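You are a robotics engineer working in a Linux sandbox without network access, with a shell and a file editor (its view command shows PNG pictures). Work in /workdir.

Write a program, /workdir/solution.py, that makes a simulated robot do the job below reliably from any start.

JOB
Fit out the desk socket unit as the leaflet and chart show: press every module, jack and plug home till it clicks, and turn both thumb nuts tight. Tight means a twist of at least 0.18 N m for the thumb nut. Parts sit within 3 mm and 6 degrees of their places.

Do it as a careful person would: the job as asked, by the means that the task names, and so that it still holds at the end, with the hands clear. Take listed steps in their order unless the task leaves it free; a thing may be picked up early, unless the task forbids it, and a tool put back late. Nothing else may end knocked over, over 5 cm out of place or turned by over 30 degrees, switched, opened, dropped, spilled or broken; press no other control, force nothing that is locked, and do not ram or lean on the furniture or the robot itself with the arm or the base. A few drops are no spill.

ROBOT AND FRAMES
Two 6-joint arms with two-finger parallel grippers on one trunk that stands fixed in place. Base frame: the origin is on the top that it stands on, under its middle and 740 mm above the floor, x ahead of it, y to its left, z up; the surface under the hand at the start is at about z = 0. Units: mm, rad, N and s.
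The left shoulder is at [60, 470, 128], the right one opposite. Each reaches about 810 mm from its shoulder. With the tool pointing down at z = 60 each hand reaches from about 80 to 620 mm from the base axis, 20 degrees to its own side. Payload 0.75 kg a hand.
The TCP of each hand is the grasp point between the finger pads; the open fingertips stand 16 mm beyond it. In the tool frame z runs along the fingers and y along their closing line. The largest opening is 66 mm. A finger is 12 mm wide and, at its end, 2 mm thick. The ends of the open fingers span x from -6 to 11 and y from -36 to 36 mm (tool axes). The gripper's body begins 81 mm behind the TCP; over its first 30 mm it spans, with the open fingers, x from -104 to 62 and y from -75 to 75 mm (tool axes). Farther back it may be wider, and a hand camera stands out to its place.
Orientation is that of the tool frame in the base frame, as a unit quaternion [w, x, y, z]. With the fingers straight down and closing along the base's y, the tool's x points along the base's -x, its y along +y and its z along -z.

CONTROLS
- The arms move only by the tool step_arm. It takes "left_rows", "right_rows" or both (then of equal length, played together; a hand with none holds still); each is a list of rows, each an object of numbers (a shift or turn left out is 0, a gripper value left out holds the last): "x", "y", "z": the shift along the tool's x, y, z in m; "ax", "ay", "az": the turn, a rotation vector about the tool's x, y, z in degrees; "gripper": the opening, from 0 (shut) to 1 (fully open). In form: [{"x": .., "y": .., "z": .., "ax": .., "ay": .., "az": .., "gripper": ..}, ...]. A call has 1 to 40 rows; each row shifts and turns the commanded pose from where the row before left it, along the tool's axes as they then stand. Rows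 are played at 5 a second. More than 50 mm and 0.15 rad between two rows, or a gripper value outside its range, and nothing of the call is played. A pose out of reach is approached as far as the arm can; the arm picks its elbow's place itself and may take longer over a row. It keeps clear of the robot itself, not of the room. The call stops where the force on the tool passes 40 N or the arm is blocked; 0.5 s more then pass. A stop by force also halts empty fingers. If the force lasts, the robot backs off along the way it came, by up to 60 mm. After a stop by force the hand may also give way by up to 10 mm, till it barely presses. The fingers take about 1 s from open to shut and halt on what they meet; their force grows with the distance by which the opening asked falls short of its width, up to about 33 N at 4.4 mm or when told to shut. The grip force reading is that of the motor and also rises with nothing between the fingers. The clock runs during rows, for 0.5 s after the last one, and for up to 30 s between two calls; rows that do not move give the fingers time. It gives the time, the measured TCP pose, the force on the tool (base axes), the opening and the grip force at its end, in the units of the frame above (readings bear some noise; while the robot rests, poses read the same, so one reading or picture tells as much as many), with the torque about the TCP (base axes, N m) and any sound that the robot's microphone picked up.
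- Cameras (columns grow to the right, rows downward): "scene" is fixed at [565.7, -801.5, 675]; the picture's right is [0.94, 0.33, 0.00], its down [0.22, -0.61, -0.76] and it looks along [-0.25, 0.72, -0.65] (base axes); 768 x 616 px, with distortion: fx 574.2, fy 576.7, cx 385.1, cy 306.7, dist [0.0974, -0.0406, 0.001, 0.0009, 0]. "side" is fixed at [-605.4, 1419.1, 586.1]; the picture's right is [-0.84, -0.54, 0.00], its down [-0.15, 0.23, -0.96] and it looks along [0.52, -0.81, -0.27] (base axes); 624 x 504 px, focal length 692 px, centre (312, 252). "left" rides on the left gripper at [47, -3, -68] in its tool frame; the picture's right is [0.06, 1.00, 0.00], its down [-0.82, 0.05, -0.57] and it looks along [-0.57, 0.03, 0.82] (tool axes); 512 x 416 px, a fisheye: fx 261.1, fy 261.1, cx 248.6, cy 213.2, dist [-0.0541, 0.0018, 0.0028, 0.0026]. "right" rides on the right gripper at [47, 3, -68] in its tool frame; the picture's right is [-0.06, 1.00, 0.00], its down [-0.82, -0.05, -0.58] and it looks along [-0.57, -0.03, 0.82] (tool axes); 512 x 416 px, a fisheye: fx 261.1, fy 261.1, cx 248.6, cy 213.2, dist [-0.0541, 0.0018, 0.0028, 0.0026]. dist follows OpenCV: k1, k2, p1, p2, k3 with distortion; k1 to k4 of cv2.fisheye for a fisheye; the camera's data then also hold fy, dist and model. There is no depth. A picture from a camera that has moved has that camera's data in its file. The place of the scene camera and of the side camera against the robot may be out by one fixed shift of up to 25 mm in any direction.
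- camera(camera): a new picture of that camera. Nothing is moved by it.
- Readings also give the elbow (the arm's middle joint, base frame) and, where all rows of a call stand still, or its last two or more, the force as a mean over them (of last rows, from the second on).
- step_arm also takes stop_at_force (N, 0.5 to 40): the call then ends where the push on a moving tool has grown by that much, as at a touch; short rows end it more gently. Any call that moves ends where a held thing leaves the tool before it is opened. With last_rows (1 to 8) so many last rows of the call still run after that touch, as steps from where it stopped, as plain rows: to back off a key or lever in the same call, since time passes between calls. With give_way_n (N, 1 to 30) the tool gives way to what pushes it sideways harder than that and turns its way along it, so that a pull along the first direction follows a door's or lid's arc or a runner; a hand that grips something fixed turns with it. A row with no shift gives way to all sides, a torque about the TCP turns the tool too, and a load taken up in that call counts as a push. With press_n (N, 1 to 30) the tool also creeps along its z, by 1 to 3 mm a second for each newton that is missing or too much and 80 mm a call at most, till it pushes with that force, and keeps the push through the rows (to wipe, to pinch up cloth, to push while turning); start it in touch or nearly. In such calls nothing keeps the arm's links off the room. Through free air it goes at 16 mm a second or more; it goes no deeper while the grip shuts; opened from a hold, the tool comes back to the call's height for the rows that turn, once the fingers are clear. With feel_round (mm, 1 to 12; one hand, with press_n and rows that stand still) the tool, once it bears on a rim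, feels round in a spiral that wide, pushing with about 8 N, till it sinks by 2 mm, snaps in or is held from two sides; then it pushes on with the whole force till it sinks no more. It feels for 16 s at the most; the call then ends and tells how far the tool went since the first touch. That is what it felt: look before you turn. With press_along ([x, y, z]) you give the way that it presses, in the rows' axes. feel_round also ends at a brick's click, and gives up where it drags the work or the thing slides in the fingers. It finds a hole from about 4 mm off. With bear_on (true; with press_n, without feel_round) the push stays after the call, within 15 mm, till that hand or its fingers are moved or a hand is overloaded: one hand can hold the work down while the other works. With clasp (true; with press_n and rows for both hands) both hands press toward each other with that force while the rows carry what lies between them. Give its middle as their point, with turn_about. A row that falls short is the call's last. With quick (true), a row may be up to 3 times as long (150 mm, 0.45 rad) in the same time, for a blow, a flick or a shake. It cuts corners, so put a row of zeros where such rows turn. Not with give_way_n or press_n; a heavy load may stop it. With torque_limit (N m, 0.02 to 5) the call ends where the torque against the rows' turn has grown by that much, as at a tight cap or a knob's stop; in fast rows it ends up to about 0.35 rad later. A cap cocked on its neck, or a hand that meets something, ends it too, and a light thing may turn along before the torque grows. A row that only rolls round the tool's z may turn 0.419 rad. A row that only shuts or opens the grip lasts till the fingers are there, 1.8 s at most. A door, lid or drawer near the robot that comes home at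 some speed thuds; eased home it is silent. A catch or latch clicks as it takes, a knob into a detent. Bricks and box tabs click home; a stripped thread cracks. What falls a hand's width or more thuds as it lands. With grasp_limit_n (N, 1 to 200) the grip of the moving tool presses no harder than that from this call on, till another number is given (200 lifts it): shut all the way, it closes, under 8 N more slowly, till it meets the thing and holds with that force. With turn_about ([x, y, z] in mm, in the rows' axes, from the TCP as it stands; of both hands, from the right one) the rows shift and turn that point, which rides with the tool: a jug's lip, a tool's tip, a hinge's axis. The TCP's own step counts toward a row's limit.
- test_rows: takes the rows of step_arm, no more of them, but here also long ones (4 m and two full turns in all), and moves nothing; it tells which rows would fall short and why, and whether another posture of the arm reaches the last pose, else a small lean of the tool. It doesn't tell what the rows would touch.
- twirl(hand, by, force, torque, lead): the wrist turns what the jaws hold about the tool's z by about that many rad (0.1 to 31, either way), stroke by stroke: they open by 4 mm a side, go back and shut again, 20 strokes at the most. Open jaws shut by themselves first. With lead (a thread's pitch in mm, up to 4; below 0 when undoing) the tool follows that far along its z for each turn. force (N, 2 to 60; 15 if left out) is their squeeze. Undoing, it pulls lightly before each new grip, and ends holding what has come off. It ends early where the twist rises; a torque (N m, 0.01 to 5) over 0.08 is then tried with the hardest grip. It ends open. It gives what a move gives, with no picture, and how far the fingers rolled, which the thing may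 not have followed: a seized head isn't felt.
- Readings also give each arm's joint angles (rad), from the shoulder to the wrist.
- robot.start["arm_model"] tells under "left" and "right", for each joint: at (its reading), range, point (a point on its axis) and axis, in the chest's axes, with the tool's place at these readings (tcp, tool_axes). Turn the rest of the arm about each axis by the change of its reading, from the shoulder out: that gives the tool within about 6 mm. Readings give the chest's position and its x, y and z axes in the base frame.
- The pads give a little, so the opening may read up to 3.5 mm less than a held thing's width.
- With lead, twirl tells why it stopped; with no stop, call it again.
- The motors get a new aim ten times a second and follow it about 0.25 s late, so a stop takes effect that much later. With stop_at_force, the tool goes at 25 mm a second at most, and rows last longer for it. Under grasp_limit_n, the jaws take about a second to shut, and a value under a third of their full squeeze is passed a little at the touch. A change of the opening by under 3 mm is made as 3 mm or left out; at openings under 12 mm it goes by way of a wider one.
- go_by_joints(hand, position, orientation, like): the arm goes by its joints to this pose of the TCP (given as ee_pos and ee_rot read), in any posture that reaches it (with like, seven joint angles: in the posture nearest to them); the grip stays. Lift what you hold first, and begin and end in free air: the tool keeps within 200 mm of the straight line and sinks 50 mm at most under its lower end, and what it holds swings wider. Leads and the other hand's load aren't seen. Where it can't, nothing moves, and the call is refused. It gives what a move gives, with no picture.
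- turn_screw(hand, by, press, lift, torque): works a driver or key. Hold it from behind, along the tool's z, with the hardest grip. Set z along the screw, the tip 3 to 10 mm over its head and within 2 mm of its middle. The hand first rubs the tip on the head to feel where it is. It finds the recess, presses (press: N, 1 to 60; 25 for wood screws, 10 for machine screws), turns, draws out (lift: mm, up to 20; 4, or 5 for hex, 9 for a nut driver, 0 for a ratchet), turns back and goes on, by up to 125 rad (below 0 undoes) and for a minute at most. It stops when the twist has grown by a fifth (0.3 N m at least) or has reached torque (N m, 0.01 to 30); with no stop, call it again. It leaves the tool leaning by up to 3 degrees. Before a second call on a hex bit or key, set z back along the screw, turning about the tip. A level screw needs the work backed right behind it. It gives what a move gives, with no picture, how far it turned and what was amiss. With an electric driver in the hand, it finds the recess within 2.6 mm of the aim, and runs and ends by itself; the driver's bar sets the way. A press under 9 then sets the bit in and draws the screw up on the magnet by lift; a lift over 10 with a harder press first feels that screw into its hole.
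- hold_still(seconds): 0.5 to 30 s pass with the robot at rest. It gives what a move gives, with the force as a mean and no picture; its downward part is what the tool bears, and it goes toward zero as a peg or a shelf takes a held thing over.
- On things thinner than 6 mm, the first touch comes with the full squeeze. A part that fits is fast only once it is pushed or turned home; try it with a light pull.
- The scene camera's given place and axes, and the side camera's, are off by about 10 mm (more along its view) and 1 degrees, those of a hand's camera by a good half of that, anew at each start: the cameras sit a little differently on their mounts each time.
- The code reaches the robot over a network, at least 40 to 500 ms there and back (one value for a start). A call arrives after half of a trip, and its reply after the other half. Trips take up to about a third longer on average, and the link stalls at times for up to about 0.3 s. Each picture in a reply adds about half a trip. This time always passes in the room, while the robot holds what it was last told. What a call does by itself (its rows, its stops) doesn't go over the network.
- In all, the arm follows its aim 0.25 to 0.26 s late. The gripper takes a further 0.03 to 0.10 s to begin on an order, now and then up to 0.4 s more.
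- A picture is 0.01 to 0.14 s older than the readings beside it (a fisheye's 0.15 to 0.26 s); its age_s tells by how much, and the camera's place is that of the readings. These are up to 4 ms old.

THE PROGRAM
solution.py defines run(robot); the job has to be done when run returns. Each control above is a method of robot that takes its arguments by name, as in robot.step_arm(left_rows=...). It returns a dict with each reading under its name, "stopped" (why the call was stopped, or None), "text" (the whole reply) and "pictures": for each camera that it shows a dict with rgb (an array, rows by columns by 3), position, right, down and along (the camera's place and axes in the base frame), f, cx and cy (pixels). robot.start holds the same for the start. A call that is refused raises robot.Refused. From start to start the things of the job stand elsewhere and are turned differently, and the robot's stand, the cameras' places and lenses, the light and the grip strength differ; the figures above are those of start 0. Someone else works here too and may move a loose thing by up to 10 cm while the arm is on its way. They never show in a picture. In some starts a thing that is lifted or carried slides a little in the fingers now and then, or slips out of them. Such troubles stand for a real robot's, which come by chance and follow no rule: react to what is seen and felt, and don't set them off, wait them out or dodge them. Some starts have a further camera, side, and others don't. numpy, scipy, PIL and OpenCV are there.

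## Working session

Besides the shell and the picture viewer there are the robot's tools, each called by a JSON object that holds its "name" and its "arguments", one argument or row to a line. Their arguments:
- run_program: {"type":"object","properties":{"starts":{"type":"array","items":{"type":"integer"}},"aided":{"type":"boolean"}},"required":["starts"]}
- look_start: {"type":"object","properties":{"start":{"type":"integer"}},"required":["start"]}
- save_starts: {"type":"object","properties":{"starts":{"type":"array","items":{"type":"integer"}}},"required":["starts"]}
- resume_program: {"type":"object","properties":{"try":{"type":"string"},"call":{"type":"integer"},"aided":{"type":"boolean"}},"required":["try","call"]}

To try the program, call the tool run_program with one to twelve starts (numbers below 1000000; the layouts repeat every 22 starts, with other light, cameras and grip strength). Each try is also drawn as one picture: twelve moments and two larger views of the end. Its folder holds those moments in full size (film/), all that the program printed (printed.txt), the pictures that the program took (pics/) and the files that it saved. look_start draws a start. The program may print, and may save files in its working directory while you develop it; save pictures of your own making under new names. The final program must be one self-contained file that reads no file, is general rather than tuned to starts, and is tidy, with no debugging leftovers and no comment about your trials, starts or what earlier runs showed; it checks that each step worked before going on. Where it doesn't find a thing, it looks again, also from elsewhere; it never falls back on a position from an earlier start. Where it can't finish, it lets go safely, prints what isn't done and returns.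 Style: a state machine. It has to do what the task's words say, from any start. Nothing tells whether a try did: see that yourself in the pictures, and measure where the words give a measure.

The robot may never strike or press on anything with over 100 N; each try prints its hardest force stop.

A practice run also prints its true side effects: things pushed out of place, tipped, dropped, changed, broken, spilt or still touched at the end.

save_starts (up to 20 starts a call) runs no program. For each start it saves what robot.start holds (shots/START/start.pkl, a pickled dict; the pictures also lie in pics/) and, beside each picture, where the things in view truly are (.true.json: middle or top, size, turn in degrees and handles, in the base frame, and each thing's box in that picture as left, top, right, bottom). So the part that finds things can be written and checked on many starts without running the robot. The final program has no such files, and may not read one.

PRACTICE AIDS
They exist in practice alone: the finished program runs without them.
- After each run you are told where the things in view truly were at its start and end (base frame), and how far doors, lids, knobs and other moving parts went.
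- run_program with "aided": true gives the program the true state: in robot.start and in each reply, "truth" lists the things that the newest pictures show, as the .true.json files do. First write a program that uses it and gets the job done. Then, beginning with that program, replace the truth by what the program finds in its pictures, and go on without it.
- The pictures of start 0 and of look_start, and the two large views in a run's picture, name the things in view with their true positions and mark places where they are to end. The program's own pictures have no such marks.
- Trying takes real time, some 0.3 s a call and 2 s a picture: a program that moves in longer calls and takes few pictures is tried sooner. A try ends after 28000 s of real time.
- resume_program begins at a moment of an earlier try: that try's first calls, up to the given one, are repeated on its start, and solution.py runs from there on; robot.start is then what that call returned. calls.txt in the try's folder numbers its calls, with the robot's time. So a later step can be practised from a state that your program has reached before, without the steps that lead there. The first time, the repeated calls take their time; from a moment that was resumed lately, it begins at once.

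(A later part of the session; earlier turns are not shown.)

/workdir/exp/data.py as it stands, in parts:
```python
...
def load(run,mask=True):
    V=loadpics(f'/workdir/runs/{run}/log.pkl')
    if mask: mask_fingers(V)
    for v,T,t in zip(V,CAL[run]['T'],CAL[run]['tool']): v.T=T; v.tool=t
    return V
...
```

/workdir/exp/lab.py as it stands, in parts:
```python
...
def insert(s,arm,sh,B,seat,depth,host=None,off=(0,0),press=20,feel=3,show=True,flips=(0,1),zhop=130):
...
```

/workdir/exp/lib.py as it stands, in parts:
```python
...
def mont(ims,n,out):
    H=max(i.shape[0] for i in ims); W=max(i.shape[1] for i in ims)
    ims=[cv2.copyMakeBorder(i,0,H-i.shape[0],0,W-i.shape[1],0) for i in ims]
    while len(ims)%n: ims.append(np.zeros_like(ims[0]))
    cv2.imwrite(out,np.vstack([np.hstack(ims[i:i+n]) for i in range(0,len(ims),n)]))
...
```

```bash
cd /workdir; cat src/c_arm.py src/d_things.py src/e_control.py
```

```text
# ---------------------------------------------------------------- the arms' geometry and its errors

SIDE = {"left": 1, "right": -1}
UPPER, FOREARM, WRIST = np.array([60.0, 0, 300]), 300.0, 199.75
JOINT_LOW = np.array([-1.12, -1.70, 0.30, -2.95, -1.72, -2.95])
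JOINT_HIGH = np.array([1.32, 1.17, 2.65, 2.95, 2.10, 2.95])
USUAL = np.array([0.6, 0.3, 1.3, 0, 1.5, 0])
ERROR_SD = np.r_[np.radians([1.0, 1.0, 1.0, 2.0, 2.0, 2.0]), np.radians([0.01, 0.1, 0.15, 0.4, 0.5, 1.0]), np.radians([0.2] * 6),
                 [4, 4, 4], np.radians([0.5] * 3), [3, 3, 3], np.radians([0.45] * 3)]


def shoulder(hand):
    return np.array([60.0, 470.0 * SIDE[hand], 128.0])


def chain(hand, q):
    """A point on each joint's axis, the axes, and the tool's pose, for an arm without errors."""
    s, foot = -SIDE[hand], shoulder(hand)
    R0 = rot_z(s * q[0])
    elbow = foot + R0 @ rot_y(q[1]) @ UPPER
    R2 = R0 @ rot_y(q[1] + q[2])
    wrist = elbow + R2[:, 2] * FOREARM
    R3 = R2 @ rot_z(s * q[3])
    R = R3 @ rot_y(q[4]) @ rot_z(s * q[5])
    return (np.array([foot, foot, elbow, wrist, wrist, wrist]),
            np.array([s * EZ, R0[:, 1], R0[:, 1], s * R2[:, 2], R3[:, 1], s * R[:, 2]]), pose(wrist + R[:, 2] * WRIST, R))


def forward(hand, q):
    return chain(hand, q)[2]


def backward(hand, T):
    """The joint angles (elbow up, wrist bent down) for a tool pose, or None."""
    s = -SIDE[hand]
    w = T[:3, 3] - T[:3, 2] * WRIST - shoulder(hand)
    upper, offset = math.hypot(UPPER[0], UPPER[2]), math.atan2(UPPER[0], UPPER[2])
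    c = (w @ w - upper ** 2 - FOREARM ** 2) / (2 * upper * FOREARM)
    if abs(c) > 1:
        return None
    bend, swing = math.acos(c), math.atan2(w[1], w[0])
    lean = math.atan2(math.hypot(w[0], w[1]), w[2]) - math.atan2(FOREARM * math.sin(bend), upper + FOREARM * c)
    M = (rot_z(swing) @ rot_y(lean + bend)).T @ T[:3, :3]
    return np.array([s * swing, lean - offset, bend + offset, s * math.atan2(M[1, 2], M[0, 2]),
                     math.acos(min(1, max(-1, M[2, 2]))), s * math.atan2(M[2, 1], -M[2, 0])])


def weight_torques(points, axes, T):
    """Roughly what the arm's own weight asks of each joint, in N m."""
    centres = np.array([0.3 * points[1] + 0.7 * points[2], 0.45 * points[2] + 0.55 * points[3], apply(T, (-10, 0, -110))])
    loads = np.array([0.8, 1.0, 0.9]) * 9.81e-3 * (np.arange(6)[:, None] <= (1, 2, 5))
    levers = (loads[:, :, None] * (centres - points[:, None])).sum(1)
    return levers[:, 0] * axes[:, 1] - levers[:, 1] * axes[:, 0]


class Geometry:
    """Where an arm's tool and camera truly are at given joint readings.

    The errors are each joint's offset, sag and scale, the stand's shift and turn, and those of the camera's mount."""

    def __init__(self, hand, mount):
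        self.hand, self.given_mount = hand, mount
        self.set_errors(np.zeros(len(ERROR_SD)))

    def set_errors(self, x):
        self.errors = x
        self.stand = nudged(pose(shoulder(self.hand)), x[18:24]) @ pose(-shoulder(self.hand))
        self.unstand = inv(self.stand)
        self.mount = nudged(self.given_mount, x[24:30])

    def joint_error(self, q):
        x = self.errors
        return x[:6] + x[6:12] * weight_torques(*chain(self.hand, q)) + x[12:18] * (q - USUAL)

    def tool(self, q):
        return self.stand @ forward(self.hand, q + self.joint_error(q))

    def joints(self, T, exact=True):
        """The readings that put the tool at T, or None."""
        q = backward(self.hand, self.unstand @ T)
        if q is None:
            return None
        guess = q - self.errors[:6]
        return q - self.joint_error(q - self.joint_error(guess)) if exact else guess

    def slopes(self, q, about):
        """The tool's pose, and how each error nudges a thing that rides with the camera at the point about."""
        load = weight_torques(*chain(self.hand, q))
        points, axes, T = chain(self.hand, q + self.joint_error(q))
        points, axes, T = apply(self.stand, points), axes @ self.stand[:3, :3].T, self.stand @ T

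        def turning(axes, points):
            return np.vstack([np.cross(axes, about - points).T, axes.T])

        joints, tool_axes = turning(axes, points), T[:3, :3].T
        return T, np.hstack([joints, joints * load, joints * (q - USUAL), np.eye(6)[:, :3], turning(np.eye(3), points[0]),
                             np.vstack([tool_axes.T, np.zeros((3, 3))]), turning(tool_axes, (T @ self.mount)[:3, 3])])


def loosened(information, lever, shift, turn):
    """The information on a pose that remains if the camera, at lever from it, is unsure by shift (mm) and turn (degrees)."""
    carry = np.eye(6)
    carry[:3, 3:] = np.cross(np.eye(3), -np.asarray(lever, float)).T
    spread = carry @ np.linalg.inv(firm(shift, turn)) @ carry.T
    return np.linalg.inv(np.linalg.inv(information + 1e-6 * np.eye(6)) + spread)


class Calibration:
    """Learns the errors of both arms, and at first the unit's place, from views of the unit and of the fingers."""

    def __init__(self, geometries, unit_pose):
        self.geometries, self.unit, self.unit_free = geometries, unit_pose, True
        self.sightings = {hand: [] for hand in HANDS}
        self.mounts = {}

    def add(self, view, fit):
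        information = loosened(fit.information * 0.25, view.T[:3, 3] - fit.T[:3, 3], 0.2, 0.06)
        kept = self.sightings[view.hand]
        kept.append((view.q, inv(view.T) @ fit.T, information))
        if len(kept) > 50:
            del kept[12]

    def solve(self, rounds=1):
        n = len(ERROR_SD)
        for _ in range(rounds):
            H = np.diag(np.r_[1 / ERROR_SD ** 2, 1 / ERROR_SD ** 2, np.full(3, 1e-4 if self.unit_free else 1e12)])
            g = -H @ np.r_[self.geometries["left"].errors, self.geometries["right"].errors, 0, 0, 0]
            for k, hand in enumerate(HANDS):
                geometry, own = self.geometries[hand], np.r_[k * n:k * n + n, 2 * n:2 * n + 3]
                for q, seen, information in self.sightings[hand]:
                    T, J = geometry.slopes(q, self.unit[:3, 3])
                    J = np.c_[J, -np.eye(6)[:, (0, 1, 5)]]
                    r = difference(self.unit, T @ geometry.mount @ seen)
                    trust = 1 / (1 + r @ information @ r / 40)
                    H[np.ix_(own, own)] += J.T @ information @ J * trust
                    g[own] += J.T @ information @ r * trust
                if hand in self.mounts:
                    mount, information = self.mounts[hand]
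                    own = slice(k * n + 24, k * n + 30)
                    H[own, own] += information
                    g[own] += information @ difference(mount, geometry.mount)
            step = np.linalg.solve(H, g)
            for k, hand in enumerate(HANDS):
                self.geometries[hand].set_errors(self.geometries[hand].errors + step[k * n:k * n + n])
            self.unit = nudged(self.unit, np.r_[step[-3:-1], 0, 0, 0, step[-1]])


# ---------------------------------------------------------------- the gripper

OPENING = 66.0
TIP = np.array([2.5, 0, 14.5])


def finger_section(z, width):
    """The x and y that a finger spans at a given z of the tool."""
    back = TIP[2] - z
    inner = width / 2 + 0.1 * back
    return (-2.7 - 0.366 * min(back, 66), 7.7 + 0.19 * back if back < 54 else 26.0,
            inner, inner + min(2.0 + 0.32 * max(back, 0), 16.5))


def finger_shape(width):
    """The edges of both fingers that the hand's own camera sees."""
    shape = Shape(1.5)
    for side in (-1, 1):
        def at(x, z, out=0.0):
            return x, side * (width / 2 + 1.51 - 0.1 * z + out), z

        for a, b in (((7.6, 14.5), (-2.6, 14.5)), ((-2.6, 14.5), (-25.3, -47.6)), ((1.2, -3.9), (9.2, -44.7)),
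                     ((9.2, -44.7), (18.1, -54.1)), ((15.8, -57.2), (-0.9, -57.1)), ((7.6, 14.5, 1.9), (13.2, -14.8, 9.8))):
            shape.edge(at(*a), at(*b), -side * EY)
        for x in (10.8, -1.3, -13.4):
            shape.outline([at(x + math.cos(a), -63.4 + math.sin(a)) for a in np.arange(8) * math.pi / 4], -side * EY)
    shape.solid((0, 0, -201), (1, 1, -200))
    return shape.done()


BODY_BOXES = np.array([[(-26, -76, -112), (26, 76, -77)], [(-106, -24, -138), (-56, 24, -81)], [(-60, -26, -132), (-20, 26, -97)],
                       [(24, -10, -92), (62, 10, -64)], [(-40, -36, -170), (28, 36, -105)], [(-36, -36, -232), (36, 36, -165)]], float)


def surface(box, pitch):
    """Points on the faces of a box."""
    axes = [np.linspace(lo, hi, int((hi - lo) / pitch) + 2) for lo, hi in box.T]
    grid = np.stack(np.meshgrid(*axes), -1).reshape(-1, 3)
    return grid[((grid == box[0]) | (grid == box[1])).any(1)]


class Gripper:
    """The gripper at one opening, in the tool's axes: boxes that fill it, and points on it with a margin for each."""

    made = {}

    def __init__(self, width):
        levels = (TIP[2] + 0.8, 12, 9, 5.5, 2, -2, -7, -12, -18, -25, -32, -40, -50, -60, -70, -81)
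        boxes, points = [], []
        for z0, z1 in zip(levels, levels[1:]):
            x0, x1, y0, y1 = finger_section(z0, width)
            ring = surface(np.array([(x0, y0, z0), (x1, y1, z0)]), 4 + 0.1 * (TIP[2] - z0))
            ring = np.unique(ring[np.isin(ring[:, 0], (x0, x1)) | np.isin(ring[:, 1], (y0, y1))], axis=0)
            points += [ring, ring * (1, -1, 1)]
            x0, x1, y0, y1 = finger_section((z0 + z1) / 2, width)
            boxes += [[(x0, y0, z1), (x1, y1, z0)], [(x0, -y1, z1), (x1, -y0, z0)]]
        fingers, body = np.concatenate(points), np.concatenate([surface(box, 24) for box in BODY_BOXES])
        self.points = np.concatenate([fingers, body])
        self.margins = np.r_[0.02 * (TIP[2] - fingers[:, 2]), np.full(len(body), 6.0)]
        self.boxes = self.cores = np.concatenate([boxes, BODY_BOXES])
        self.lo, self.hi = self.boxes[:, 0].min(0), self.boxes[:, 1].max(0)

    @classmethod
    def at(cls, width):
        width = round(width)
        if width not in cls.made:
            cls.made[width] = cls(width)
        return cls.made[width]


def mask_own_fingers(view, mount, width):
    """Strike out the pixels that the hand's own fingers fill."""
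    levels = (14.5, 4, -8, -20, -30, -39, -40, -56, -75)
    for side in (-1, 1):
        for pair in zip(levels, levels[1:]):
            rings = []
            for z in pair:
                x0, x1, y0, y1 = finger_section(z, width)
                rings.append(surface(np.array([(x0, y0, z), (x1, y1 + 1, z)]), 8) * (1, side, 1))
            hull = cv2.convexHull(np.round(view.pixels(apply(inv(mount), np.concatenate(rings)))).astype(np.int32))
            cv2.fillConvexPoly(view.free, hull, 0)
            cv2.polylines(view.free, [hull], True, 0, 4)


# ---------------------------------------------------------------- the unit and its parts, in the unit's axes

HOUSING_TOP, BAY, PITCH = 38.0, 44.3, 48.0
RACK_X, RACK_TOP = -110.0, 23.8
STUD_Y, STUD_TOP = 186.2, 62.1
FRAME_X = 100.0
MODULE_TOP, JACK_TOP = HOUSING_TOP + 12, HOUSING_TOP + 23


def bay_y(number):
    return PITCH * (4 - number)


def unit_shape():
    """The housing and the rack, which are screwed to the table."""
    shape = Shape(3)
    shape.block(60, 405.2, 0, HOUSING_TOP, skip=("-z",), solid=False)
    shape.solid((-30, -202.6, 0), (30, 202.6, 4))
    for number in range(1, 8):
        shape.rectangle(0, bay_y(number), HOUSING_TOP, BAY, BAY)
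        if number < 7:
            shape.solid((-30, bay_y(number + 1) + BAY / 2, 0), (30, bay_y(number) - BAY / 2, HOUSING_TOP))
    for side in (-1, 1):
        for lo, hi in (((BAY / 2, -202.6, 0), (30, 202.6, HOUSING_TOP)), ((-30, bay_y(1) + BAY / 2, 0), (30, 202.6, HOUSING_TOP)),
                       ((-12, 202, 0), (12, 226, 5))):
            shape.solid(*np.sort(np.array([lo, hi]) * (side, side, 1), axis=0))
        shape.solid(*np.sort(np.array([(RACK_X - 12, 245 * side, 0), (RACK_X + 12, 269 * side, 5)]), axis=0))
        shape.cylinder(0, side * STUD_Y, HOUSING_TOP, STUD_TOP, 4.8, rims=(1,))
    shape.box((RACK_X - 16, -245, 0), (RACK_X + 16, 245, RACK_TOP), skip=("-z",))
    for k in range(4):
        shape.rectangle(RACK_X, 75 + 50 * k, RACK_TOP, 15.6, 16.9)
    shape.rectangle(RACK_X, -30, RACK_TOP, 5.6, 14.5)
    for y in (-132.8, -151.8, -207.8, -226.8):
        shape.circle(RACK_X, y, RACK_TOP, 5.5)
    return shape.done()


def frame_shape():
    shape = Shape(3)
    shape.block(58.2, 406, 0, 10, skip=("-z",), solid=False)
    shape.rectangle(0, 0, 10, 47.9, 336)
    for side in (-1, 1):
        shape.circle(0, side * STUD_Y, 10, 6, weight=2)
        for lo, hi in (((24, -203, 0), (29.1, 203, 10)), ((-29.1, 168, 0), (29.1, 203, 10))):
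            shape.solid(*np.sort(np.array([lo, hi]) * (side, side, 1), axis=0))
    return shape.done()


def module_shape(face):
    shape = Shape(2.5)
    shape.block(42.7, 42.7, 2, 30, skip=("+z",), solid=False)
    shape.solid((-21.4, -21.4, 0), (21.4, 21.4, 30))
    shape.block(46.8, 46.8, 30, 42)
    for side in (-1, 1):
        if face == "socket":
            shape.circle(0, 9.5 * side, 42, 4.6)
        elif face == "usb":
            shape.rectangle(11.5 * side, 0, 42, 5.1, 12.5)
        elif face == "carrier":
            shape.rectangle(11.5 * side, 0, 42, 15.3, 16.8)
    if face == "socket":
        shape.circle(0, 0, 42, 38.2, weight=0.6)
    if face == "rocker":
        shape.outline([(-11.5, -8.3, 47.5), (11.9, -8.3, 44), (11.9, 8.3, 44), (-11.5, 8.3, 47.5)], EZ, 0.6)
        shape.solid((-11.5, -8.3, 42), (11.9, 8.3, 48), inset=2.0)
    return shape.done()


def jack_shape(port):
    shape = Shape(1.5)
    shape.block(13.9, 15.6, 1, 18, skip=("+z", "-z"), solid=False)
    shape.block(13.9, 15.6, 0, 3, skip=("+z",), radius=1, solid=False)
    shape.solid((-7, -7.8, 0), (7, 7.8, 18), inset=0.5)
    shape.block(17.8, 20.7, 18, 28.8)
    if len(port) == 2:
        shape.rectangle(0, 0, 28.8, *port)
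    else:
        shape.circle(0, 0, 28.8, *port)
    return shape.done()


def dongle_shape(tongue, body, radius):
    """tongue and body are each (thickness, width, height of the upper end)."""
    shape = Shape(1.5)
    shape.block(*tongue[:2], 0, tongue[2], skip=("+z",))
    shape.block(*body[:2], tongue[2], body[2], radius=radius)
    return shape.done()


def with_pins(shape, length):
    for y in (-9.5, 9.5):
        shape.cylinder(0, y, 1.5, length, 3.7, rims=())
        shape.edge((0, y - 1, 0), (0, y + 1, 0), EX, -EX)
        shape.solid((-1, y - 1, 0), (1, y + 1, 2))
    return shape.done()


def charger_shape():
    shape = Shape(2)
    shape.block(22.6, 35.8, 19.5, 62.8, radius=3)
    return with_pins(shape, 19.5)


def plug_shape():
    shape = Shape(2)
    shape.cylinder(0, 0, 17.9, 20.5, 35.7)
    shape.block(5.8, 23.6, 19, 35, skip=("-z",), radius=1.5)
    return with_pins(shape, 17.9)


def nut_shape():
    shape = Shape(1.5)
    shape.cylinder(0, 0, 1.5, 13.8, 24.7)
    shape.circle(0, 0, 13.8, 6.1, weight=2)
    shape.solid((-8, -8, 0), (8, 8, 2))
    return shape.done()


# ---------------------------------------------------------------- moving the arms

class Trouble(Exception):
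    """A step did not go as it should."""


def friction(hand, q):
    """How far each joint hangs from its command, and how far it trails it when it moves (rad)."""
    load = weight_torques(*chain(hand, q))[1]
    return np.array([0, 1 + 2 * load, 7, 0, 0, 0]) / 1000, np.array([2.3, 2 + 1.3 * abs(load), 8.5, 2, 3, 2.3]) / 1000


class Arm:
    """One arm: its readings, and the command that it is believed to hold."""

    def __init__(self, hand, start):
        self.hand = hand
        self.offset, self.offset_sums = np.zeros(6), (np.eye(6) * 0.02, np.zeros(6))
        self.read(start)
        self.geometry = Geometry(hand, inv(forward(hand, self.q)) @ View(start["pictures"][hand]).T)
        self.command = self.q.copy()
        self.load, self.grasp = None, None

    def read(self, reply):
        angles = np.delete(reply[self.hand + "_joint angles"], 2)
        self.reading = pose(reply[self.hand + "_ee_pos"], forward(self.hand, angles)[:3, :3])
        self.q = backward(self.hand, shifted(self.reading, self.offset[:3] + self.reading[:3, :3] @ self.offset[3:]))
        self.width, self.squeeze = reply[self.hand + "_width"], reply[self.hand + "_finger_force"]
        self.force, self.torque = np.array(reply[self.hand + "_ft_force"]), np.array(reply[self.hand + "_torque"])

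    def read_picture(self, view):
        """Take the finer pose that comes with a picture, and learn how the plain readings differ from it."""
        T = view.T @ inv(self.geometry.given_mount)
        self.q = backward(self.hand, T)
        A, gap = np.c_[np.eye(3), T[:3, :3]], T[:3, 3] - self.reading[:3, 3]
        if norm(gap - A @ self.offset) < 4:
            self.offset_sums = self.offset_sums[0] + A.T @ A, self.offset_sums[1] + A.T @ gap
            self.offset = np.linalg.solve(*self.offset_sums)

    @property
    def tool(self):
        return self.geometry.tool(self.q)

    def joints(self, T):
        q = self.geometry.joints(T)
        if q is None:
            raise Trouble("a pose is out of reach")
        return q

    def line(self, A, B, step=10.0):
        """Joint angles along the straight way between two tool poses."""
        d = difference(B, A)
        n = max(1, math.ceil(max(norm(d[:3]) / step, norm(d[3:]) / (step * 0.006))))
        return [self.joints(nudged(A, d * i / n)) for i in range(1, n + 1)]

    def sweep(self, stops, pace=1.0):
        """Joint angles from here through the stops, each within one row of the last, slower at both ends."""
        way, last = [], self.q
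        for stop in stops:
            way += [last + (stop - last) * k for k in np.linspace(0, 1, 2 + int(np.abs(stop - last).max() / 0.02))[1:]]
            last = stop
        way = np.array([self.q] + way)
        poses = [forward(self.hand, q) for q in way]
        lengths = [max(norm(B[:3, 3] - A[:3, 3]) / 36, norm(B[:3, :3] - A[:3, :3]) / 1.414 / 0.12, 1e-6) for A, B in zip(poses, poses[1:])]
        along = np.r_[0, np.cumsum(lengths)] / pace
        steps = np.r_[0.6, np.ones(max(0, math.ceil(along[-1] - 1.45))), 0.6, 0.25]
        marks = np.cumsum(steps) / steps.sum() * along[-1]
        return list(np.array([np.interp(marks, along, column) for column in way.T]).T)

    def commands(self, way, rest=1, relax=True):
        """The commands that make the joints follow a way despite their friction, ending with that friction relaxed."""
        lean, last, out = np.zeros(6), self.q, []
        for q in way:
            lean = np.clip(lean + (q - last) / 0.0015, -1, 1)
            hang, trail = friction(self.hand, q)
            out.append(q - hang + trail * lean)
            last = q
        return out + out[-1:] * rest + [last - hang] * relax

    def rows(self, commands):
        """Rows of step_arm that lead through the commands; a step too long for one row is split."""
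        rows, here = [], forward(self.hand, self.command)
        for command in commands:
            goal = forward(self.hand, command)
            d = difference(goal, here)
            n = max(1, math.ceil(norm(d[:3]) / 49), math.ceil(norm(d[3:]) / 0.148))
            for _ in range(n):
                then = nudged(here, d / n)
                step = inv(here) @ then
                rows.append(dict(zip(("x", "y", "z", "ax", "ay", "az"),
                                     np.r_[step[:3, 3] / 1000, np.degrees(log_rot(step[:3, :3]))].tolist())))
                here = then
        self.command = commands[-1] if commands else self.command
        return rows


class Body:
    """The robot's calls, with both arms' readings kept up to date."""

    def __init__(self, robot):
        self.robot = robot
        self.arms = {hand: Arm(hand, robot.start) for hand in HANDS}
        self.text, self.stopped, self.time = "", None, robot.start["t"]

    def call(self, name, **arguments):
        try:
            reply = getattr(self.robot, name)(**arguments)
        except self.robot.Refused as refusal:
            raise Trouble(f"the robot refused: {refusal}") from None
        for arm in self.arms.values():
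            arm.read(reply)
        self.text, self.stopped, self.time = self.text + reply["text"], reply["stopped"], reply["t"]
        return reply

    def play(self, commands, widths=None, **options):
        """Play each arm's commands together. Returns whether all ran to their end."""
        rows = {arm: arm.rows(own) for arm, own in commands.items()}
        count = max(map(len, rows.values()))
        for arm, own in rows.items():
            own += [{"x": 0.0} for _ in range(count - len(own))]
            if widths and arm in widths:
                own[0]["gripper"] = min(1.0, widths[arm] / OPENING)
        self.text = ""
        for i in range(0, count, 40):
            self.call("step_arm", **{arm.hand + "_rows": own[i:i + 40] for arm, own in rows.items()}, **options)
            if self.stopped or "out of reach" in self.text:
                for arm in rows:
                    arm.command = arm.q.copy()
                return False
        return True

    def follow(self, ways, widths=None, rest=1, **options):
        """Follow ways through free air, and learn from where the arms come to rest."""
        if not self.play({arm: arm.commands(way, rest) for arm, way in ways.items()}, widths, **options):
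            raise Trouble(f"a move was cut short: {self.stopped or 'out of reach'}")
        for arm, way in ways.items():
            arm.command = arm.command + arm.q - way[-1]

    def approach(self, arm, T, back, tolerance, tries=3):
        """Come to T from back (a shift), always in the same way, until the tool rests within the tolerance."""
        way = arm.line(shifted(T, back), T, norm(back) / 3 + 0.01)
        start = arm.joints(shifted(T, back))
        change = way[-1] - start
        start = way[-1] - np.where(change < -0.002, -1, 1) * np.maximum(np.abs(change), 0.005)
        way = [start + (way[-1] - start) * k for k in (0.4, 0.75, 1.0)]
        for _ in range(tries):
            self.follow({arm: arm.sweep([start])[1:] + way})
            if norm(arm.tool[:3, 3] - T[:3, 3]) < tolerance:
                break

    def look(self, arm):
        view = View(self.robot.camera(camera=arm.hand)["pictures"][arm.hand])
        geometry = arm.geometry
        arm.read_picture(view)
        view.hand, view.q, view.opening, view.tool = arm.hand, arm.q, arm.width, arm.tool
        view.T = view.tool @ geometry.mount
        view.unmasked = view.free.copy()
        mask_own_fingers(view, geometry.mount, arm.width)
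        return view
```

```bash
cd /workdir; cat exp/lib.py exp/lab.py; cat solution.py; cat exp/vz.py
```

```text
import glob,pickle,time,sys,os
for _f in sorted(glob.glob('/workdir/src/[a-y]_*.py')): exec(compile(open(_f).read(),_f,'exec'))
np.set_printoptions(suppress=True,linewidth=200,precision=2)
def tool(p,yaw=0,tilt=0,roll=0): return pose(p,rot_z(rad(yaw))@rot_y(rad(tilt))@rot_x(rad(roll))@DOWN)
def overlay(v,items,s=2,box=None,gamma=1.0,rot=False,mask=False):
    im=v.rgb[:,:,::-1].copy()
    if gamma!=1: im=(255*(im/255.)**gamma).astype(np.uint8)
    if mask: im[cv2.morphologyEx(v.free,cv2.MORPH_GRADIENT,np.ones((2,2),np.uint8))>0]=(255,0,0)
    x0,y0=0,0
    if box is not None:
        x0,y0,x1,y1=[int(b) for b in box]; im=cv2.copyMakeBorder(im,600,600,600,600,0)[y0+600:y1+600,x0+600:x1+600]
    im=cv2.resize(im,None,fx=s,fy=s,interpolation=cv2.INTER_CUBIC if s>1 else cv2.INTER_AREA)
    for k,(sh,T) in enumerate(items):
        idx=seen_points(v,sh,T,[it for j,it in enumerate(items) if j!=k],most=5000) if hasattr(sh,'n1') else slice(None)
        for u in (v.project(apply(T,sh.points[idx]))-(x0,y0)+0.5)*s-0.5:
            cv2.circle(im,(int(u[0]*16),int(u[1]*16)),10 if s<4 else 14,[(0,255,0),(255,0,255),(0,255,255),(255,255,0)][k%4],-1,cv2.LINE_AA,4)
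    return cv2.rotate(im,cv2.ROTATE_180) if rot else im
def zoom(v,p,r,items=(),size=300,gamma=.6,**kw):
    c=v.project(p); k=norm(v.project(p+v.T[:3,0]*r)-c); k=min(max(int(k),8),250)
    return cv2.resize(overlay(v,list(items),size/2/k,(int(c[0])-k,int(c[1])-k,int(c[0])+k,int(c[1])+k),gamma=gamma,rot=True,**kw),(size,size))
def mont(ims,n,out):
    H=max(i.shape[0] for i in ims); W=max(i.shape[1] for i in ims)
    ims=[cv2.copyMakeBorder(i,0,H-i.shape[0],0,W-i.shape[1],0) for i in ims]
    while len(ims)%n: ims.append(np.zeros_like(ims[0]))
    cv2.imwrite(out,np.vstack([np.hstack(ims[i:i+n]) for i in range(0,len(ims),n)]))
def extra(text): return ' | '.join(l for l in text.split('\n') if l.strip() and not re.match(r'(t:|stops so far|left_|right_|chest|(left|right) joints allow)',l))
def load_views(path):
    out=[]
    for tag,png,d in pickle.load(open(path,'rb')):
        v=View.__new__(View); v.__dict__.update(d); v.rgb=cv2.imdecode(png,1); v.tag=tag
        v.tone=cv2.GaussianBlur(np.log(v.rgb.astype(np.float32)+24),(0,0),0.6); v.free=np.zeros(v.rgb.shape[:2],np.uint8); v.free[3:-3,3:-3]=1
        y,x=np.ogrid[:v.height,:v.width]; v.free[np.hypot(x-v.centre[0],y-v.centre[1])>262]=0
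        if hasattr(v,'tool'): mask_own_fingers(v,inv(v.tool)@v.T,v.opening)
        out.append(v)
    return out
from lib import *
UNIT=unit_shape()
def locate(v,sh,U,rng=30):
    idx=seen_points(v,sh,U,most=200)
    if len(idx)<30: return Fit(U)
    c=apply(U,sh.points[idx]).mean(0); res=[]
    for a in (-6,-3,0,3,6):
        for dx in np.arange(-rng,rng+1,15):
            for dy in np.arange(-rng,rng+1,15):
                res.append(scan(v,sh,pose(c+(dx,dy,0),rot_z(rad(a)))@pose(-c)@U,idx,10))
    res.sort(key=lambda r:-r[0])
    return max((fit_shape([v],sh,T,firm(30,6),reaches=(10,7,5,3,2)) for _,T in res[:5]),key=lambda f:f.score)
class Lab(Body):
    def __init__(s,robot,U):
        super().__init__(robot); s.cal=Calibration({h:a.geometry for h,a in s.arms.items()},U); s.ims=[]; s.n=0; s.views=[]; s.out=open('log.txt','w')
        s.L,s.R=s.arms['left'],s.arms['right']
    def p(s,*a): print('%d %.0f'%(s.n,s.time),*a,file=s.out,flush=True)
    def call(s,name,**k):
        s.n+=1; r=super().call(name,**k); e=extra(r['text'])
        if e or r['stopped']: s.p('  TEXT',e,'STOP',r['stopped'])
        return r
    def look(s,arm,tag=''):
        s.n+=1; v=super().look(arm); s.views.append((tag,cv2.imencode('.png',v.rgb)[1],{k:x for k,x in v.__dict__.items() if k not in('rgb','tone','free','unmasked')})); return v
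    def state(s): return dict(arms={h:a.__dict__ for h,a in s.arms.items()},cal=s.cal)
    def save(s,name='state'):
        pickle.dump(s.state(),open(name+'.pkl','wb')); s.p('saved',name)
    def restore(s,path):
        d=pickle.load(open(path,'rb')); s.cal=d['cal']
        for h,a in s.arms.items(): q=a.q; a.__dict__.update(d['arms'][h])
    def finish(s):
        pickle.dump(s.views,open('views.pkl','wb'))
        if s.ims: mont(s.ims,5,'mont.png')
    def hop(s,arm,T,z=150,**k):
        C=arm.tool; P=[shifted(C,EZ*max(0,z-C[2,3])),shifted(T,EZ*max(0,z-T[2,3])),T]
        s.follow({arm:arm.sweep([q for q in map(arm.geometry.joints,P) if q is not None])},**k)
    def calibrate(s):
        y0=s.cal.unit[1,3]; x0=s.cal.unit[0,3]
        for h,g in SIDE.items(): s.hop(s.arms[h],tool((260,g*380,220)))
        for h,g in SIDE.items():
            arm=s.arms[h]; W=[]
            for p,yaw,tilt in [((-45,110,170),0,0),((-15,140,150),-80,0),((-15,120,150),50,10),((-85,60,130),-30,-15),((30,170,130),20,15),((-95,200,200),-100,-20)]:
                s.hop(arm,tool((x0+p[0],g*p[1]+y0,p[2]),g*yaw,tilt),0); v=s.look(arm,'cal'); f=locate(v,UNIT,s.cal.unit,30 if len(W)<2 else 15); W.append(v)
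                if f.score>.55: s.cal.add(v,f); s.cal.solve(3)
                s.p(h,'cal %.2f'%f.score)
            M=arm.geometry.mount
            for v in W: v.T=M; v.free=v.unmasked
            F=finger_shape(arm.width)
            f=max((fit_shape(W[:3],F,pose(d),firm(4,.6),reaches=(9,5,3,2),anchor=np.eye(4)) for d in [(0,0,0),(0,0,3),(0,0,-3),(2,0,0),(-2,0,0)]),key=lambda f:f.score)
            s.cal.mounts[h]=(inv(f.T)@M,firm(.25,.15)); s.p('fingers %.2f'%f.score,f.T[:3,3],np.degrees(log_rot(f.T[:3,:3])))
            s.cal.solve(3); s.hop(arm,tool((260,g*380,220)))
        s.cal.unit_free=False; s.U=s.cal.unit; s.p('unit',s.U[:3,3])
    def lying(s,sh,R):
        c=sh.corners@R.T; m=R@sh.middle; return pose((-m[0],-m[1],-c[:,2].min()),R)
    def find(s,v,sh,p,R,yaws=range(0,360,10),r=24):
        B=s.lying(sh,R); res=[]
        for a in yaws:
            T=pose((p[0],p[1],0),rot_z(rad(a)))@B; idx=seen_points(v,sh,T,most=120)
            if len(idx)>10: res.append(scan(v,sh,T,idx,r))
        res.sort(key=lambda r:-r[0])
        return max((fit_shape([v],sh,T,firm((5,5,.7),(1,1,10)),reaches=(7,5,3,2)) for _,T in res[:6]),key=lambda f:f.score)
    def show(s,v,items,p=None,r=45): s.ims.append(zoom(v,apply(items[0][1],items[0][0].middle) if p is None else p,r,items))
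    def grip(s,arm,w,n=4): s.play({arm:[arm.command]*n},{arm:w}); s.p('grip',arm.width,arm.squeeze)
    def err(s,arm,T): d=difference(arm.tool,T); return np.r_[d[:3],np.degrees(d[3:])]
def grasp_at(point,closing,approach):
    """tool pose whose finger tips' middle is at point"""
    y,z=unit(closing),unit(approach); R=np.array([np.cross(y,z),y,z]).T
    return pose(point-R@TIP,R)
def best_flip(arm,Ts):
    return min(Ts,key=lambda T:(lambda q:9 if q is None else abs(q[5]))(arm.geometry.joints(T)))
def pick(s,arm,sh,p,R,yaws,point,axis,opening=66,z=85,appr=None):
    s.hop(arm,tool((p[0],p[1],z)),widths={arm:opening}); v=s.look(arm); f=s.find(v,sh,p,R,yaws); P=f.T
    gs=lambda P:[grasp_at(apply(P,point),g*P[:3,axis],-EZ+P[:3,axis]*P[2,axis]) for g in (1,-1)]
    G=best_flip(arm,gs(P)); H=shifted(G,EZ*22); s.hop(arm,H,z)
    v=s.look(arm); f=fit_shape([v],sh,P,firm((3,3,1),(1,1,3))); s.p('refit %.2f'%f.score,f.T[:3,3]); P=f.T
    G=min(gs(P),key=lambda T:norm(T-G))
    s.follow({arm:arm.line(arm.tool,G,7)}); s.p('down err',s.err(arm,G)); s.grip(arm,0); A=inv(arm.tool)@P
    s.follow({arm:arm.line(arm.tool,shifted(G,EZ*70),20)}); v=s.look(arm)
    f=fit_shape([v],sh,v.tool@A,firm((2,1,1.5),(1,5,1),v.tool[:3,:3])); B=inv(v.tool)@f.T; d=difference(B,A); s.p('in hand %.2f'%f.score,d[:3],np.degrees(d[3:]),arm.width); s.show(v,[(sh,f.T)],r=sh.radius*1.2)
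    return B
def insert(s,arm,sh,B,seat,depth,host=None,off=(0,0),press=20,feel=3,show=True,flips=(0,1),zhop=130):
    seat=max([seat@pose(R=rot_z(np.pi*k)) for k in flips],key=lambda S:margin(arm,S@inv(B))); s.p('seat x',seat[:3,0],'margin',margin(arm,seat@inv(B)))
    s.hop(arm,shifted(seat,EZ*(depth+10))@inv(B),zhop)
    v=s.look(arm); f=fit_shape([v],sh,v.tool@B,firm((1,.5,1),(.5,2,.5),v.tool[:3,:3])); B=inv(v.tool)@f.T
    hs,H0=host or (UNIT,s.U)
    u=fit_shape([v],hs,H0,firm((1,1,.6),(.15,.15,.15 if host is None else 2)),[(sh,f.T)]); S=u.T@inv(H0)@seat; s.p('hover %.2f %.2f'%(f.score,u.score),(S-seat)[:3,3])
    if show: s.show(v,[(sh,f.T),(hs,u.T)],r=sh.radius*1.6)
    over=shifted(S,EZ*(depth+2)+(*off,0))@inv(B); s.follow({arm:arm.line(arm.tool,over,3)}); s.p('over',(arm.tool@B)[:3,3]-S[:3,3],arm.force)
    t=s.time; s.play({arm:[arm.command]*3},press_n=press,feel_round=feel,press_along=(-arm.tool[2,:3]).tolist()); s.p('felt %.1f s'%(s.time-t),(arm.tool@B)[:3,3]-S[:3,3],arm.force,arm.width)
    return B,S,u
def check(s,arm,sh,B,S,hs,u,opening=66,up=40):
    arm.command=arm.q-friction(arm.hand,arm.q)[0]
    s.grip(arm,opening); P=arm.tool@B; s.follow({arm:arm.line(arm.tool,arm.tool@pose((0,0,-up)),20)}); s.p('up',arm.tool[:3,3],arm.force)
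    v=s.look(arm); u2=fit_shape([v],hs,u.T,firm(.6,.15),[(sh,P)]); f=max((fit_shape([v],sh,shifted(P,EZ*dz),firm(3,2),[(hs,u2.T)]) for dz in (0,4,8)),key=lambda f:f.score); d=difference(f.T,u2.T@inv(u.T)@S); s.p('after %.2f'%f.score,d[:3],np.degrees(d[3:])); s.show(v,[(sh,f.T),(hs,u2.T)],r=sh.radius*1.6)
    return f.T
def box_gap(P,boxes):
    d=np.maximum(boxes[None,:,0]-P[:,None],P[:,None]-boxes[None,:,1]); return (norm(np.maximum(d,0),axis=2)+np.minimum(d.max(2),0)).min(1)
def hand_gap(A,wa,B,wb):
    a,b=Gripper.at(wa),Gripper.at(wb); X=inv(B)@A
    f=box_gap(apply(X,a.points),b.boxes); body=a.margins>5
    return f[~body].min(), min(f[body].min(),box_gap(apply(inv(X),b.points[b.margins>5]),a.boxes).min())
def margin(arm,T):
    q=arm.geometry.joints(T,False)
    if q is None: return -1
    return min((q-JOINT_LOW).min(),(JOINT_HIGH-q).min(),q[4]-.25,q[2]-.45)
def meeting(a,ga,b,gb,n=6000):
    """part poses where arm a with tool ga (in part frame) and arm b with gb both reach"""
    rng=np.random.default_rng(0); best=[]
    for R in Rotation.random(n,random_state=1).as_matrix():
        if max((R@ga[:3,2])[2],(R@gb[:3,2])[2])>0: continue
        for x in (250,300):
            P=pose((x,0,210),R); best.append((min(margin(a,P@ga),margin(b,P@gb),.45)-.05*((R@ga[:3,2])[2]+(R@gb[:3,2])[2]),P))
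    return max(best,key=lambda t:t[0])
def rows_to(arm,way):
    keep=arm.command; r=arm.rows(way); arm.command=keep; return r
def pick2(s,arm,sh,p,R,yaws,grasps,opening,z=85,R2=None):
    """grasps: tool poses in the part frame"""
    s.hop(arm,tool((p[0],p[1],z),0 if R2 is None else R2),widths={arm:opening}); v=s.look(arm); f=s.find(v,sh,p,R,yaws); P=f.T; s.p('found %.2f'%f.score,P[:3,3])
    g=max(grasps,key=lambda g:margin(arm,P@g)); G=P@g; s.hop(arm,G@pose((0,0,-25)),z)
    v=s.look(arm); f=fit_shape([v],sh,P,firm((3,3,1),(2,2,4))); s.p('refit %.2f'%f.score,f.T[:3,3]); P=f.T; G=P@g
    s.follow({arm:arm.line(arm.tool,G,7)}); s.p('down err',s.err(arm,G),'tip',apply(arm.tool,TIP),arm.force); s.grip(arm,0); A=inv(arm.tool)@P
    s.follow({arm:arm.line(arm.tool,shifted(G,EZ*70),20)})
    return inhand(s,arm,sh,A)
def inhand(s,arm,sh,A,others=()):
    v=s.look(arm); f=fit_shape([v],sh,v.tool@A,firm((2,1,1.5),(2,6,2),v.tool[:3,:3]),others); B=inv(v.tool)@f.T; d=difference(B,A); s.p('in hand %.2f'%f.score,d[:3],np.degrees(d[3:]),arm.width); s.show(v,[(sh,f.T)],r=sh.radius*1.4)
    return B
def handover(s,a,B,b,grasps,sh,opening,giveopen):
    ga=inv(B); opts=[(meeting(a,ga,b,g,1500),g) for g in grasps]
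    (m,P),g=max(opts,key=lambda o:min(hand_gap(ga,a.width,o[1],opening)[1],45)/100+o[0][0]); s.p('meet',m,hand_gap(ga,a.width,g,opening),P[:3,3])
    s.hop(a,P@ga,200); P=a.tool@B; s.hop(b,P@g@pose((0,0,-90)),200,widths={b:opening})
    s.p('TEST',s.robot.test_rows(**{b.hand+'_rows':rows_to(b,b.line(b.tool,P@g,10))})['text']); s.n+=1
    s.follow({b:b.line(b.tool,P@g@pose((0,0,-22)),15)}); v=s.look(b); P=a.tool@B
    f=fit_shape([v],sh,P,firm(2,2),[(Gripper.at(a.width),a.tool)]); d=difference(f.T,P); s.p('seen by taker %.2f'%f.score,d[:3],np.degrees(d[3:])); s.show(v,[(sh,f.T)],r=60); P=f.T
    s.follow({b:b.line(b.tool,P@g,6)}); s.p('at',s.err(b,P@g),b.force,a.force); s.grip(b,0); s.p('forces',b.force,a.force); A=inv(b.tool)@P
    s.grip(a,giveopen); s.follow({a:a.line(a.tool,a.tool@pose((0,0,-60)),15)})
    B=inhand(s,b,sh,A); s.hop(a,tool((260,380*SIDE[a.hand],220)),0); return B

def resume(robot,path,n):
    robot.start=pickle.load(open('/workdir/shots/0/start.pkl','rb'))
    s=Lab(robot,pose((345,-15,0))); s.restore('/workdir/runs/'+path); s.U=s.cal.unit; s.n=n; return s
def pick3(s,arm,sh,P,grasps,opening,z=130,back=25,lift=70,others=()):
    g=max(grasps,key=lambda g:margin(arm,P@g)); s.p('margin',margin(arm,P@g)); s.hop(arm,P@g@pose((0,0,-back)),z,widths={arm:opening})
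    v=s.look(arm); f=max((fit_shape([v],sh,nudged(P,np.r_[dx,dy,0,0,0,0]),firm((3,3,1),(2,2,4)),others,reaches=(9,6,3,2)) for dx,dy in ((0,0),(2,0),(-2,0),(0,2),(0,-2))),key=lambda f:f.score); s.p('refit %.2f'%f.score,(f.T-P)[:3,3]); P=f.T; G=P@g; s.show(v,[(sh,P)],r=sh.radius*1.3)
    s.follow({arm:arm.line(arm.tool,G,7)}); s.p('down err',s.err(arm,G),'tip',apply(arm.tool,TIP),arm.force); s.grip(arm,0); A=inv(arm.tool)@P
    s.follow({arm:arm.line(arm.tool,shifted(G,EZ*15),5)}); s.p('pull',arm.force); s.follow({arm:arm.line(arm.tool,shifted(G,EZ*lift),20)})
    return inhand(s,arm,sh,A)
def park(s,arm): s.hop(arm,tool((260,380*SIDE[arm.hand],220)),170)
def press(s,arm,point,force,closing=EY,z=140):
    G=max([grasp_at(point,g*closing,-EZ) for g in (1,-1)],key=lambda T:margin(arm,T)); s.hop(arm,shifted(G,EZ*8),z,widths={arm:0})
    s.follow({arm:arm.line(arm.tool,shifted(G,EZ*2),3)}); s.p('tip',apply(arm.tool,TIP)-point,arm.force)
    for f in force:
        t=s.time; s.play({arm:[arm.command]*8},press_n=f); s.p('pressed',f,'%.1f s'%(s.time-t),apply(arm.tool,TIP)-point,arm.force)
    arm.command=arm.q.copy(); s.follow({arm:arm.line(arm.tool,shifted(arm.tool,EZ*40),20)}); s.p('up',apply(arm.tool,TIP)-point)
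KJ=np.array([60,265,227,40,60,10.])
def bearing(arm,q,point,force):
    p,a,T=chain(arm.hand,q); return np.cross(a,point-p)@force/1000/KJ
def push(s,arm,point,force,n=3,rest=2):
    """straight push from where the arm is"""
    q=arm.q; c=q-friction(arm.hand,q)[0]+bearing(arm,q,point,force)
    s.play({arm:[arm.command+(c-arm.command)*k for k in np.arange(1,n+1)/n]+[c]*rest})
def finger_press(s,arm,point,forces,z=170):
    G=max([grasp_at(point,g*EY,-EZ) for g in (1,-1)],key=lambda T:margin(arm,T)); s.hop(arm,shifted(G,EZ*8),z,widths={arm:0})
    s.follow({arm:arm.line(arm.tool,shifted(G,EZ*1),3)})
    for f in forces+(0,): push(s,arm,point,-EZ*f); s.p('fingers',f,apply(arm.tool,TIP)-point,arm.force)
    s.follow({arm:arm.line(arm.tool,shifted(arm.tool,EZ*40),20)})
import sys; sys.path.insert(0,'/workdir/exp')
from lab import *
def run(robot):
    s=resume(robot,'012_start0/bay1.pkl',92); L,R=s.L,s.R
    try:
        W=lambda x,y,z=0: apply(s.U,(x-345,y+15,z))
        top=lambda z,ax=EY:[grasp_at(np.array([0,0,z]),g*ax,-EZ) for g in (1,-1)]
        sh=charger_shape(); t=rad(5)
        B=pick2(s,R,sh,W(322,-352),rot_y(rad(90)),range(0,360,10),[grasp_at(np.array([4.,0,28.]),g*EY,(math.cos(t),0,math.sin(t))) for g in (1,-1)],52)
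        B=handover(s,R,B,L,top(45),sh,50,48)
        hs=module_shape('socket'); H=s.U@pose((0,bay_y(2),8))
        for flip in (0,0,1,1):
            B,S,u=insert(s,L,sh,B,H@pose((0,0,22.5)),19.5,host=(hs,H),press=12,zhop=150,flips=(flip,),feel=4); snap='snap' in s.text
            if s.stopped and not snap:
                for f in (10,16,22,28): push(s,L,(L.tool@B)[:3,3],-EZ*f); s.p('more',f,(L.tool@B)[:3,3]-S[:3,3],L.force); snap|='snap' in s.text
            push(s,L,S[:3,3],EZ*0)
            if snap: break
            s.follow({L:L.line(L.tool,shifted(L.tool,EZ*50),5)}); B=inhand(s,L,sh,B)
        if snap: check(s,L,sh,B,S,hs,u,50)
        else: s.hop(L,tool((260,380,80))); s.grip(L,66)
        s.save('charger')
        hs=module_shape('carrier'); t=rad(22)
        B=pick3(s,L,hs,s.U@pose((0,144,8)),[grasp_at(np.array([0,0,35.]),g*EX,(0,-math.sin(t),-math.cos(t))) for g in (1,-1)],66,z=190,back=35,lift=90)
        s.hop(R,tool((260,-480,220)))
        B,S,u=insert(s,L,hs,B,s.U@pose((0,bay_y(6),8)),30,press=22,show=False,flips=(0,),zhop=190,feel=4); check(s,L,hs,B,S,UNIT,u); s.save('carrier')
        sh=jack_shape((11,12)); t=rad(8)
        B=pick2(s,L,sh,W(339,371),rot_y(rad(84)),range(0,360,10),[grasp_at(np.array([4.,0,7.]),g*EY,(math.cos(t),0,math.sin(t))) for g in (1,-1)],30,z=85) if not park(s,L) else 0
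        B=handover(s,L,B,R,top(20.5),sh,32,26); H=s.U@pose((0,bay_y(6),8))
        B,S,u=insert(s,R,sh,B,H@pose((11.5,0,24)),18,host=(hs,H),press=20,feel=4); check(s,R,sh,B,S,hs,u,32)
    finally: s.finish()
import sys; sys.path.insert(0,'/workdir/exp')
from base import *
exec(open('/workdir/src/b_vision.py').read())
np.set_printoptions(suppress=True,linewidth=200,precision=2)
def loadpics(path):
    out=[]
    for e in pickle.load(open(path,'rb')):
        if e['kind']=='pic':
            p=dict(e['pic']); p['rgb']=cv2.imdecode(p['rgb'],1); v=View(p); v.e=e; v.h=e['h']; v.T0=v.T.copy(); v.tag=e.get('tag')
            if v.h in HANDS:
                r=e['res']; v.q=np.delete(r[v.h+'_joint angles'],2); v.tcp=pose(r[v.h+'_ee_pos'],Rq(r[v.h+'_ee_rot'])); v.w=r[v.h+'_width']
            out.append(v)
    return out
def overlay(v,items,s=2,box=None,gamma=1.0,rot=False):
    im=v.rgb[:,:,::-1]
    if gamma!=1: im=(255*(im/255.)**gamma).astype(np.uint8)
    x0,y0=0,0
    if box is not None:
        x0,y0,x1,y1=[int(b) for b in box]; im=cv2.copyMakeBorder(im,300,300,300,300,0)[y0+300:y1+300,x0+300:x1+300]
    im=cv2.resize(im,None,fx=s,fy=s,interpolation=cv2.INTER_CUBIC)
    for k,(sh,T) in enumerate(items):
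        idx=seen_points(v,sh,T,[it for j,it in enumerate(items) if j!=k],most=5000)
        for u in (v.project(apply(T,sh.points[idx]))-(x0,y0)+0.5)*s-0.5:
            cv2.circle(im,(int(u[0]*16),int(u[1]*16)),12 if s<4 else 16,[(0,255,0),(255,0,255),(0,255,255),(255,255,0)][k%4],-1,cv2.LINE_AA,4)
    return cv2.rotate(im,cv2.ROTATE_180) if rot else im
def rectify(v,z,xr,yr,s=2):
    X,Y=np.meshgrid(np.arange(xr[1],xr[0],-1/s),np.arange(yr[1],yr[0],-1/s),indexing='ij')
    return sample(v.rgb,v.project(np.stack([X,Y,X*0+z],-1)))[:,:,::-1].copy()
def mont(ims,n,out):
    H=max(i.shape[0] for i in ims); W=max(i.shape[1] for i in ims)
    ims=[cv2.copyMakeBorder(i,0,H-i.shape[0],0,W-i.shape[1],0) for i in ims]
    while len(ims)%n: ims.append(np.zeros_like(ims[0]))
    cv2.imwrite(out,np.vstack([np.hstack(ims[i:i+n]) for i in range(0,len(ims),n)]))
```

View /workdir/start0/pics/000_scene.png

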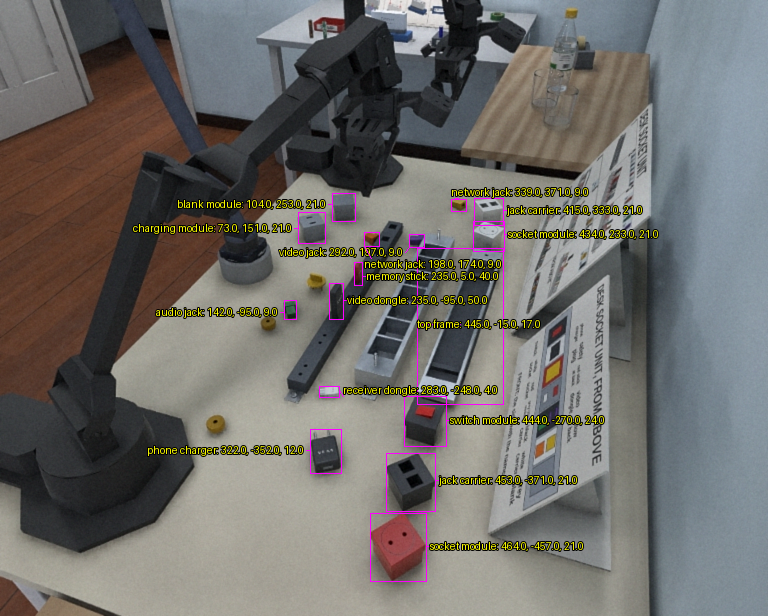

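```bash
cd /workdir
cat > /tmp/a.py <<'EOF'
import sys; sys.path.insert(0,'/workdir/exp')
from lib import *
ims=[]
for k in range(40):
    s=pickle.load(open(f'/workdir/shots/{k}/start.pkl','rb'))
    if k<24: print(k,s['left_ee_pos'],s['right_ee_pos'],s['left_joint angles'][6],s['right_joint angles'][6],list(s['pictures']))
    if k<40: ims.append(cv2.resize(s['pictures']['right']['rgb'][:,:,::-1],None,fx=.3,fy=.3,interpolation=cv2.INTER_AREA))
mont(ims,8,'/workdir/v/a.png')
EOF
python /tmp/a.py
```

```text
0 [331.5, 255.4, 285.9] [286.8, -33.2, 263.1] 0.667 1.087 ['scene', 'right', 'left', 'side']
1 [319.7, 149.2, 257.8] [345.3, -71.3, 233.9] 0.885 0.944 ['scene', 'right', 'left', 'side']
2 [321.5, 146.6, 272.6] [328.8, -127.0, 234.2] 0.887 0.899 ['scene', 'right', 'left', 'side']
3 [278.4, 218.9, 308.6] [286.5, -39.8, 268.7] 0.853 1.082 ['scene', 'right', 'left', 'side']
4 [334.1, 250.8, 235.8] [340.0, -93.6, 234.8] 0.672 0.925 ['scene', 'right', 'left', 'side']
5 [315.8, 158.9, 281.5] [345.6, -71.0, 233.4] 0.878 0.944 ['scene', 'right', 'left', 'side']
6 [352.0, 224.7, 235.3] [287.9, -25.1, 234.1] 0.693 1.094 ['scene', 'right', 'left', 'side']
7 [312.1, 164.9, 235.3] [339.9, -92.4, 234.5] 0.876 0.925 ['scene', 'right', 'left', 'side']
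8 [282.7, 58.3, 273.5] [300.9, -184.6, 280.3] 1.07 0.866 ['scene', 'right', 'left', 'side']
9 [314.8, 159.3, 235.4] [314.6, -160.4, 263.0] 0.878 0.874 ['scene', 'right', 'left', 'side']
10 [326.3, 133.3, 234.9] [319.1, -150.7, 235.6] 0.895 0.881 ['scene', 'right', 'left', 'side']
11 [288.3, 205.2, 280.1] [332.5, -117.3, 257.0] 0.857 0.906 ['scene', 'right', 'left', 'side']
12 [324.9, 136.7, 258.1] [325.0, -137.1, 234.9] 0.894 0.892 ['scene', 'right', 'left', 'side']
13 [321.4, 325.0, 305.5] [350.7, -45.7, 233.3] 0.506 0.967 ['scene', 'right', 'left', 'side']
14 [308.7, 283.0, 328.5] [344.4, -76.6, 234.0] 0.644 0.939 ['scene', 'right', 'left', 'side']
15 [326.5, 133.9, 258.7] [319.4, -150.0, 235.3] 0.895 0.885 ['scene', 'right', 'left', 'side']
16 [307.9, 172.5, 235.1] [338.9, -96.3, 234.2] 0.873 0.923 ['scene', 'right', 'left', 'side']
17 [298.4, 189.7, 263.5] [278.0, -79.4, 274.0] 0.862 1.058 ['scene', 'right', 'left', 'side']
18 [338.7, 95.9, 233.8] [303.6, -179.8, 259.1] 0.923 0.867 ['scene', 'right', 'left', 'side']
19 [345.5, 69.0, 233.8] [313.6, -162.2, 235.2] 0.946 0.878 ['scene', 'right', 'left', 'side']
20 [298.4, 189.6, 263.1] [283.8, -51.7, 255.6] 0.862 1.075 ['scene', 'right', 'left', 'side']
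21 [318.6, 271.4, 310.8] [287.2, -27.4, 233.8] 0.651 1.091 ['scene', 'right', 'left', 'side']
22 [286.4, 208.6, 319.1] [349.1, -49.6, 233.3] 0.855 0.962 ['scene', 'right', 'left', 'side']
23 [382.7, 257.0, 235.6] [345.2, -71.7, 233.7] 0.579 0.944 ['scene', 'right', 'left', 'side']
```

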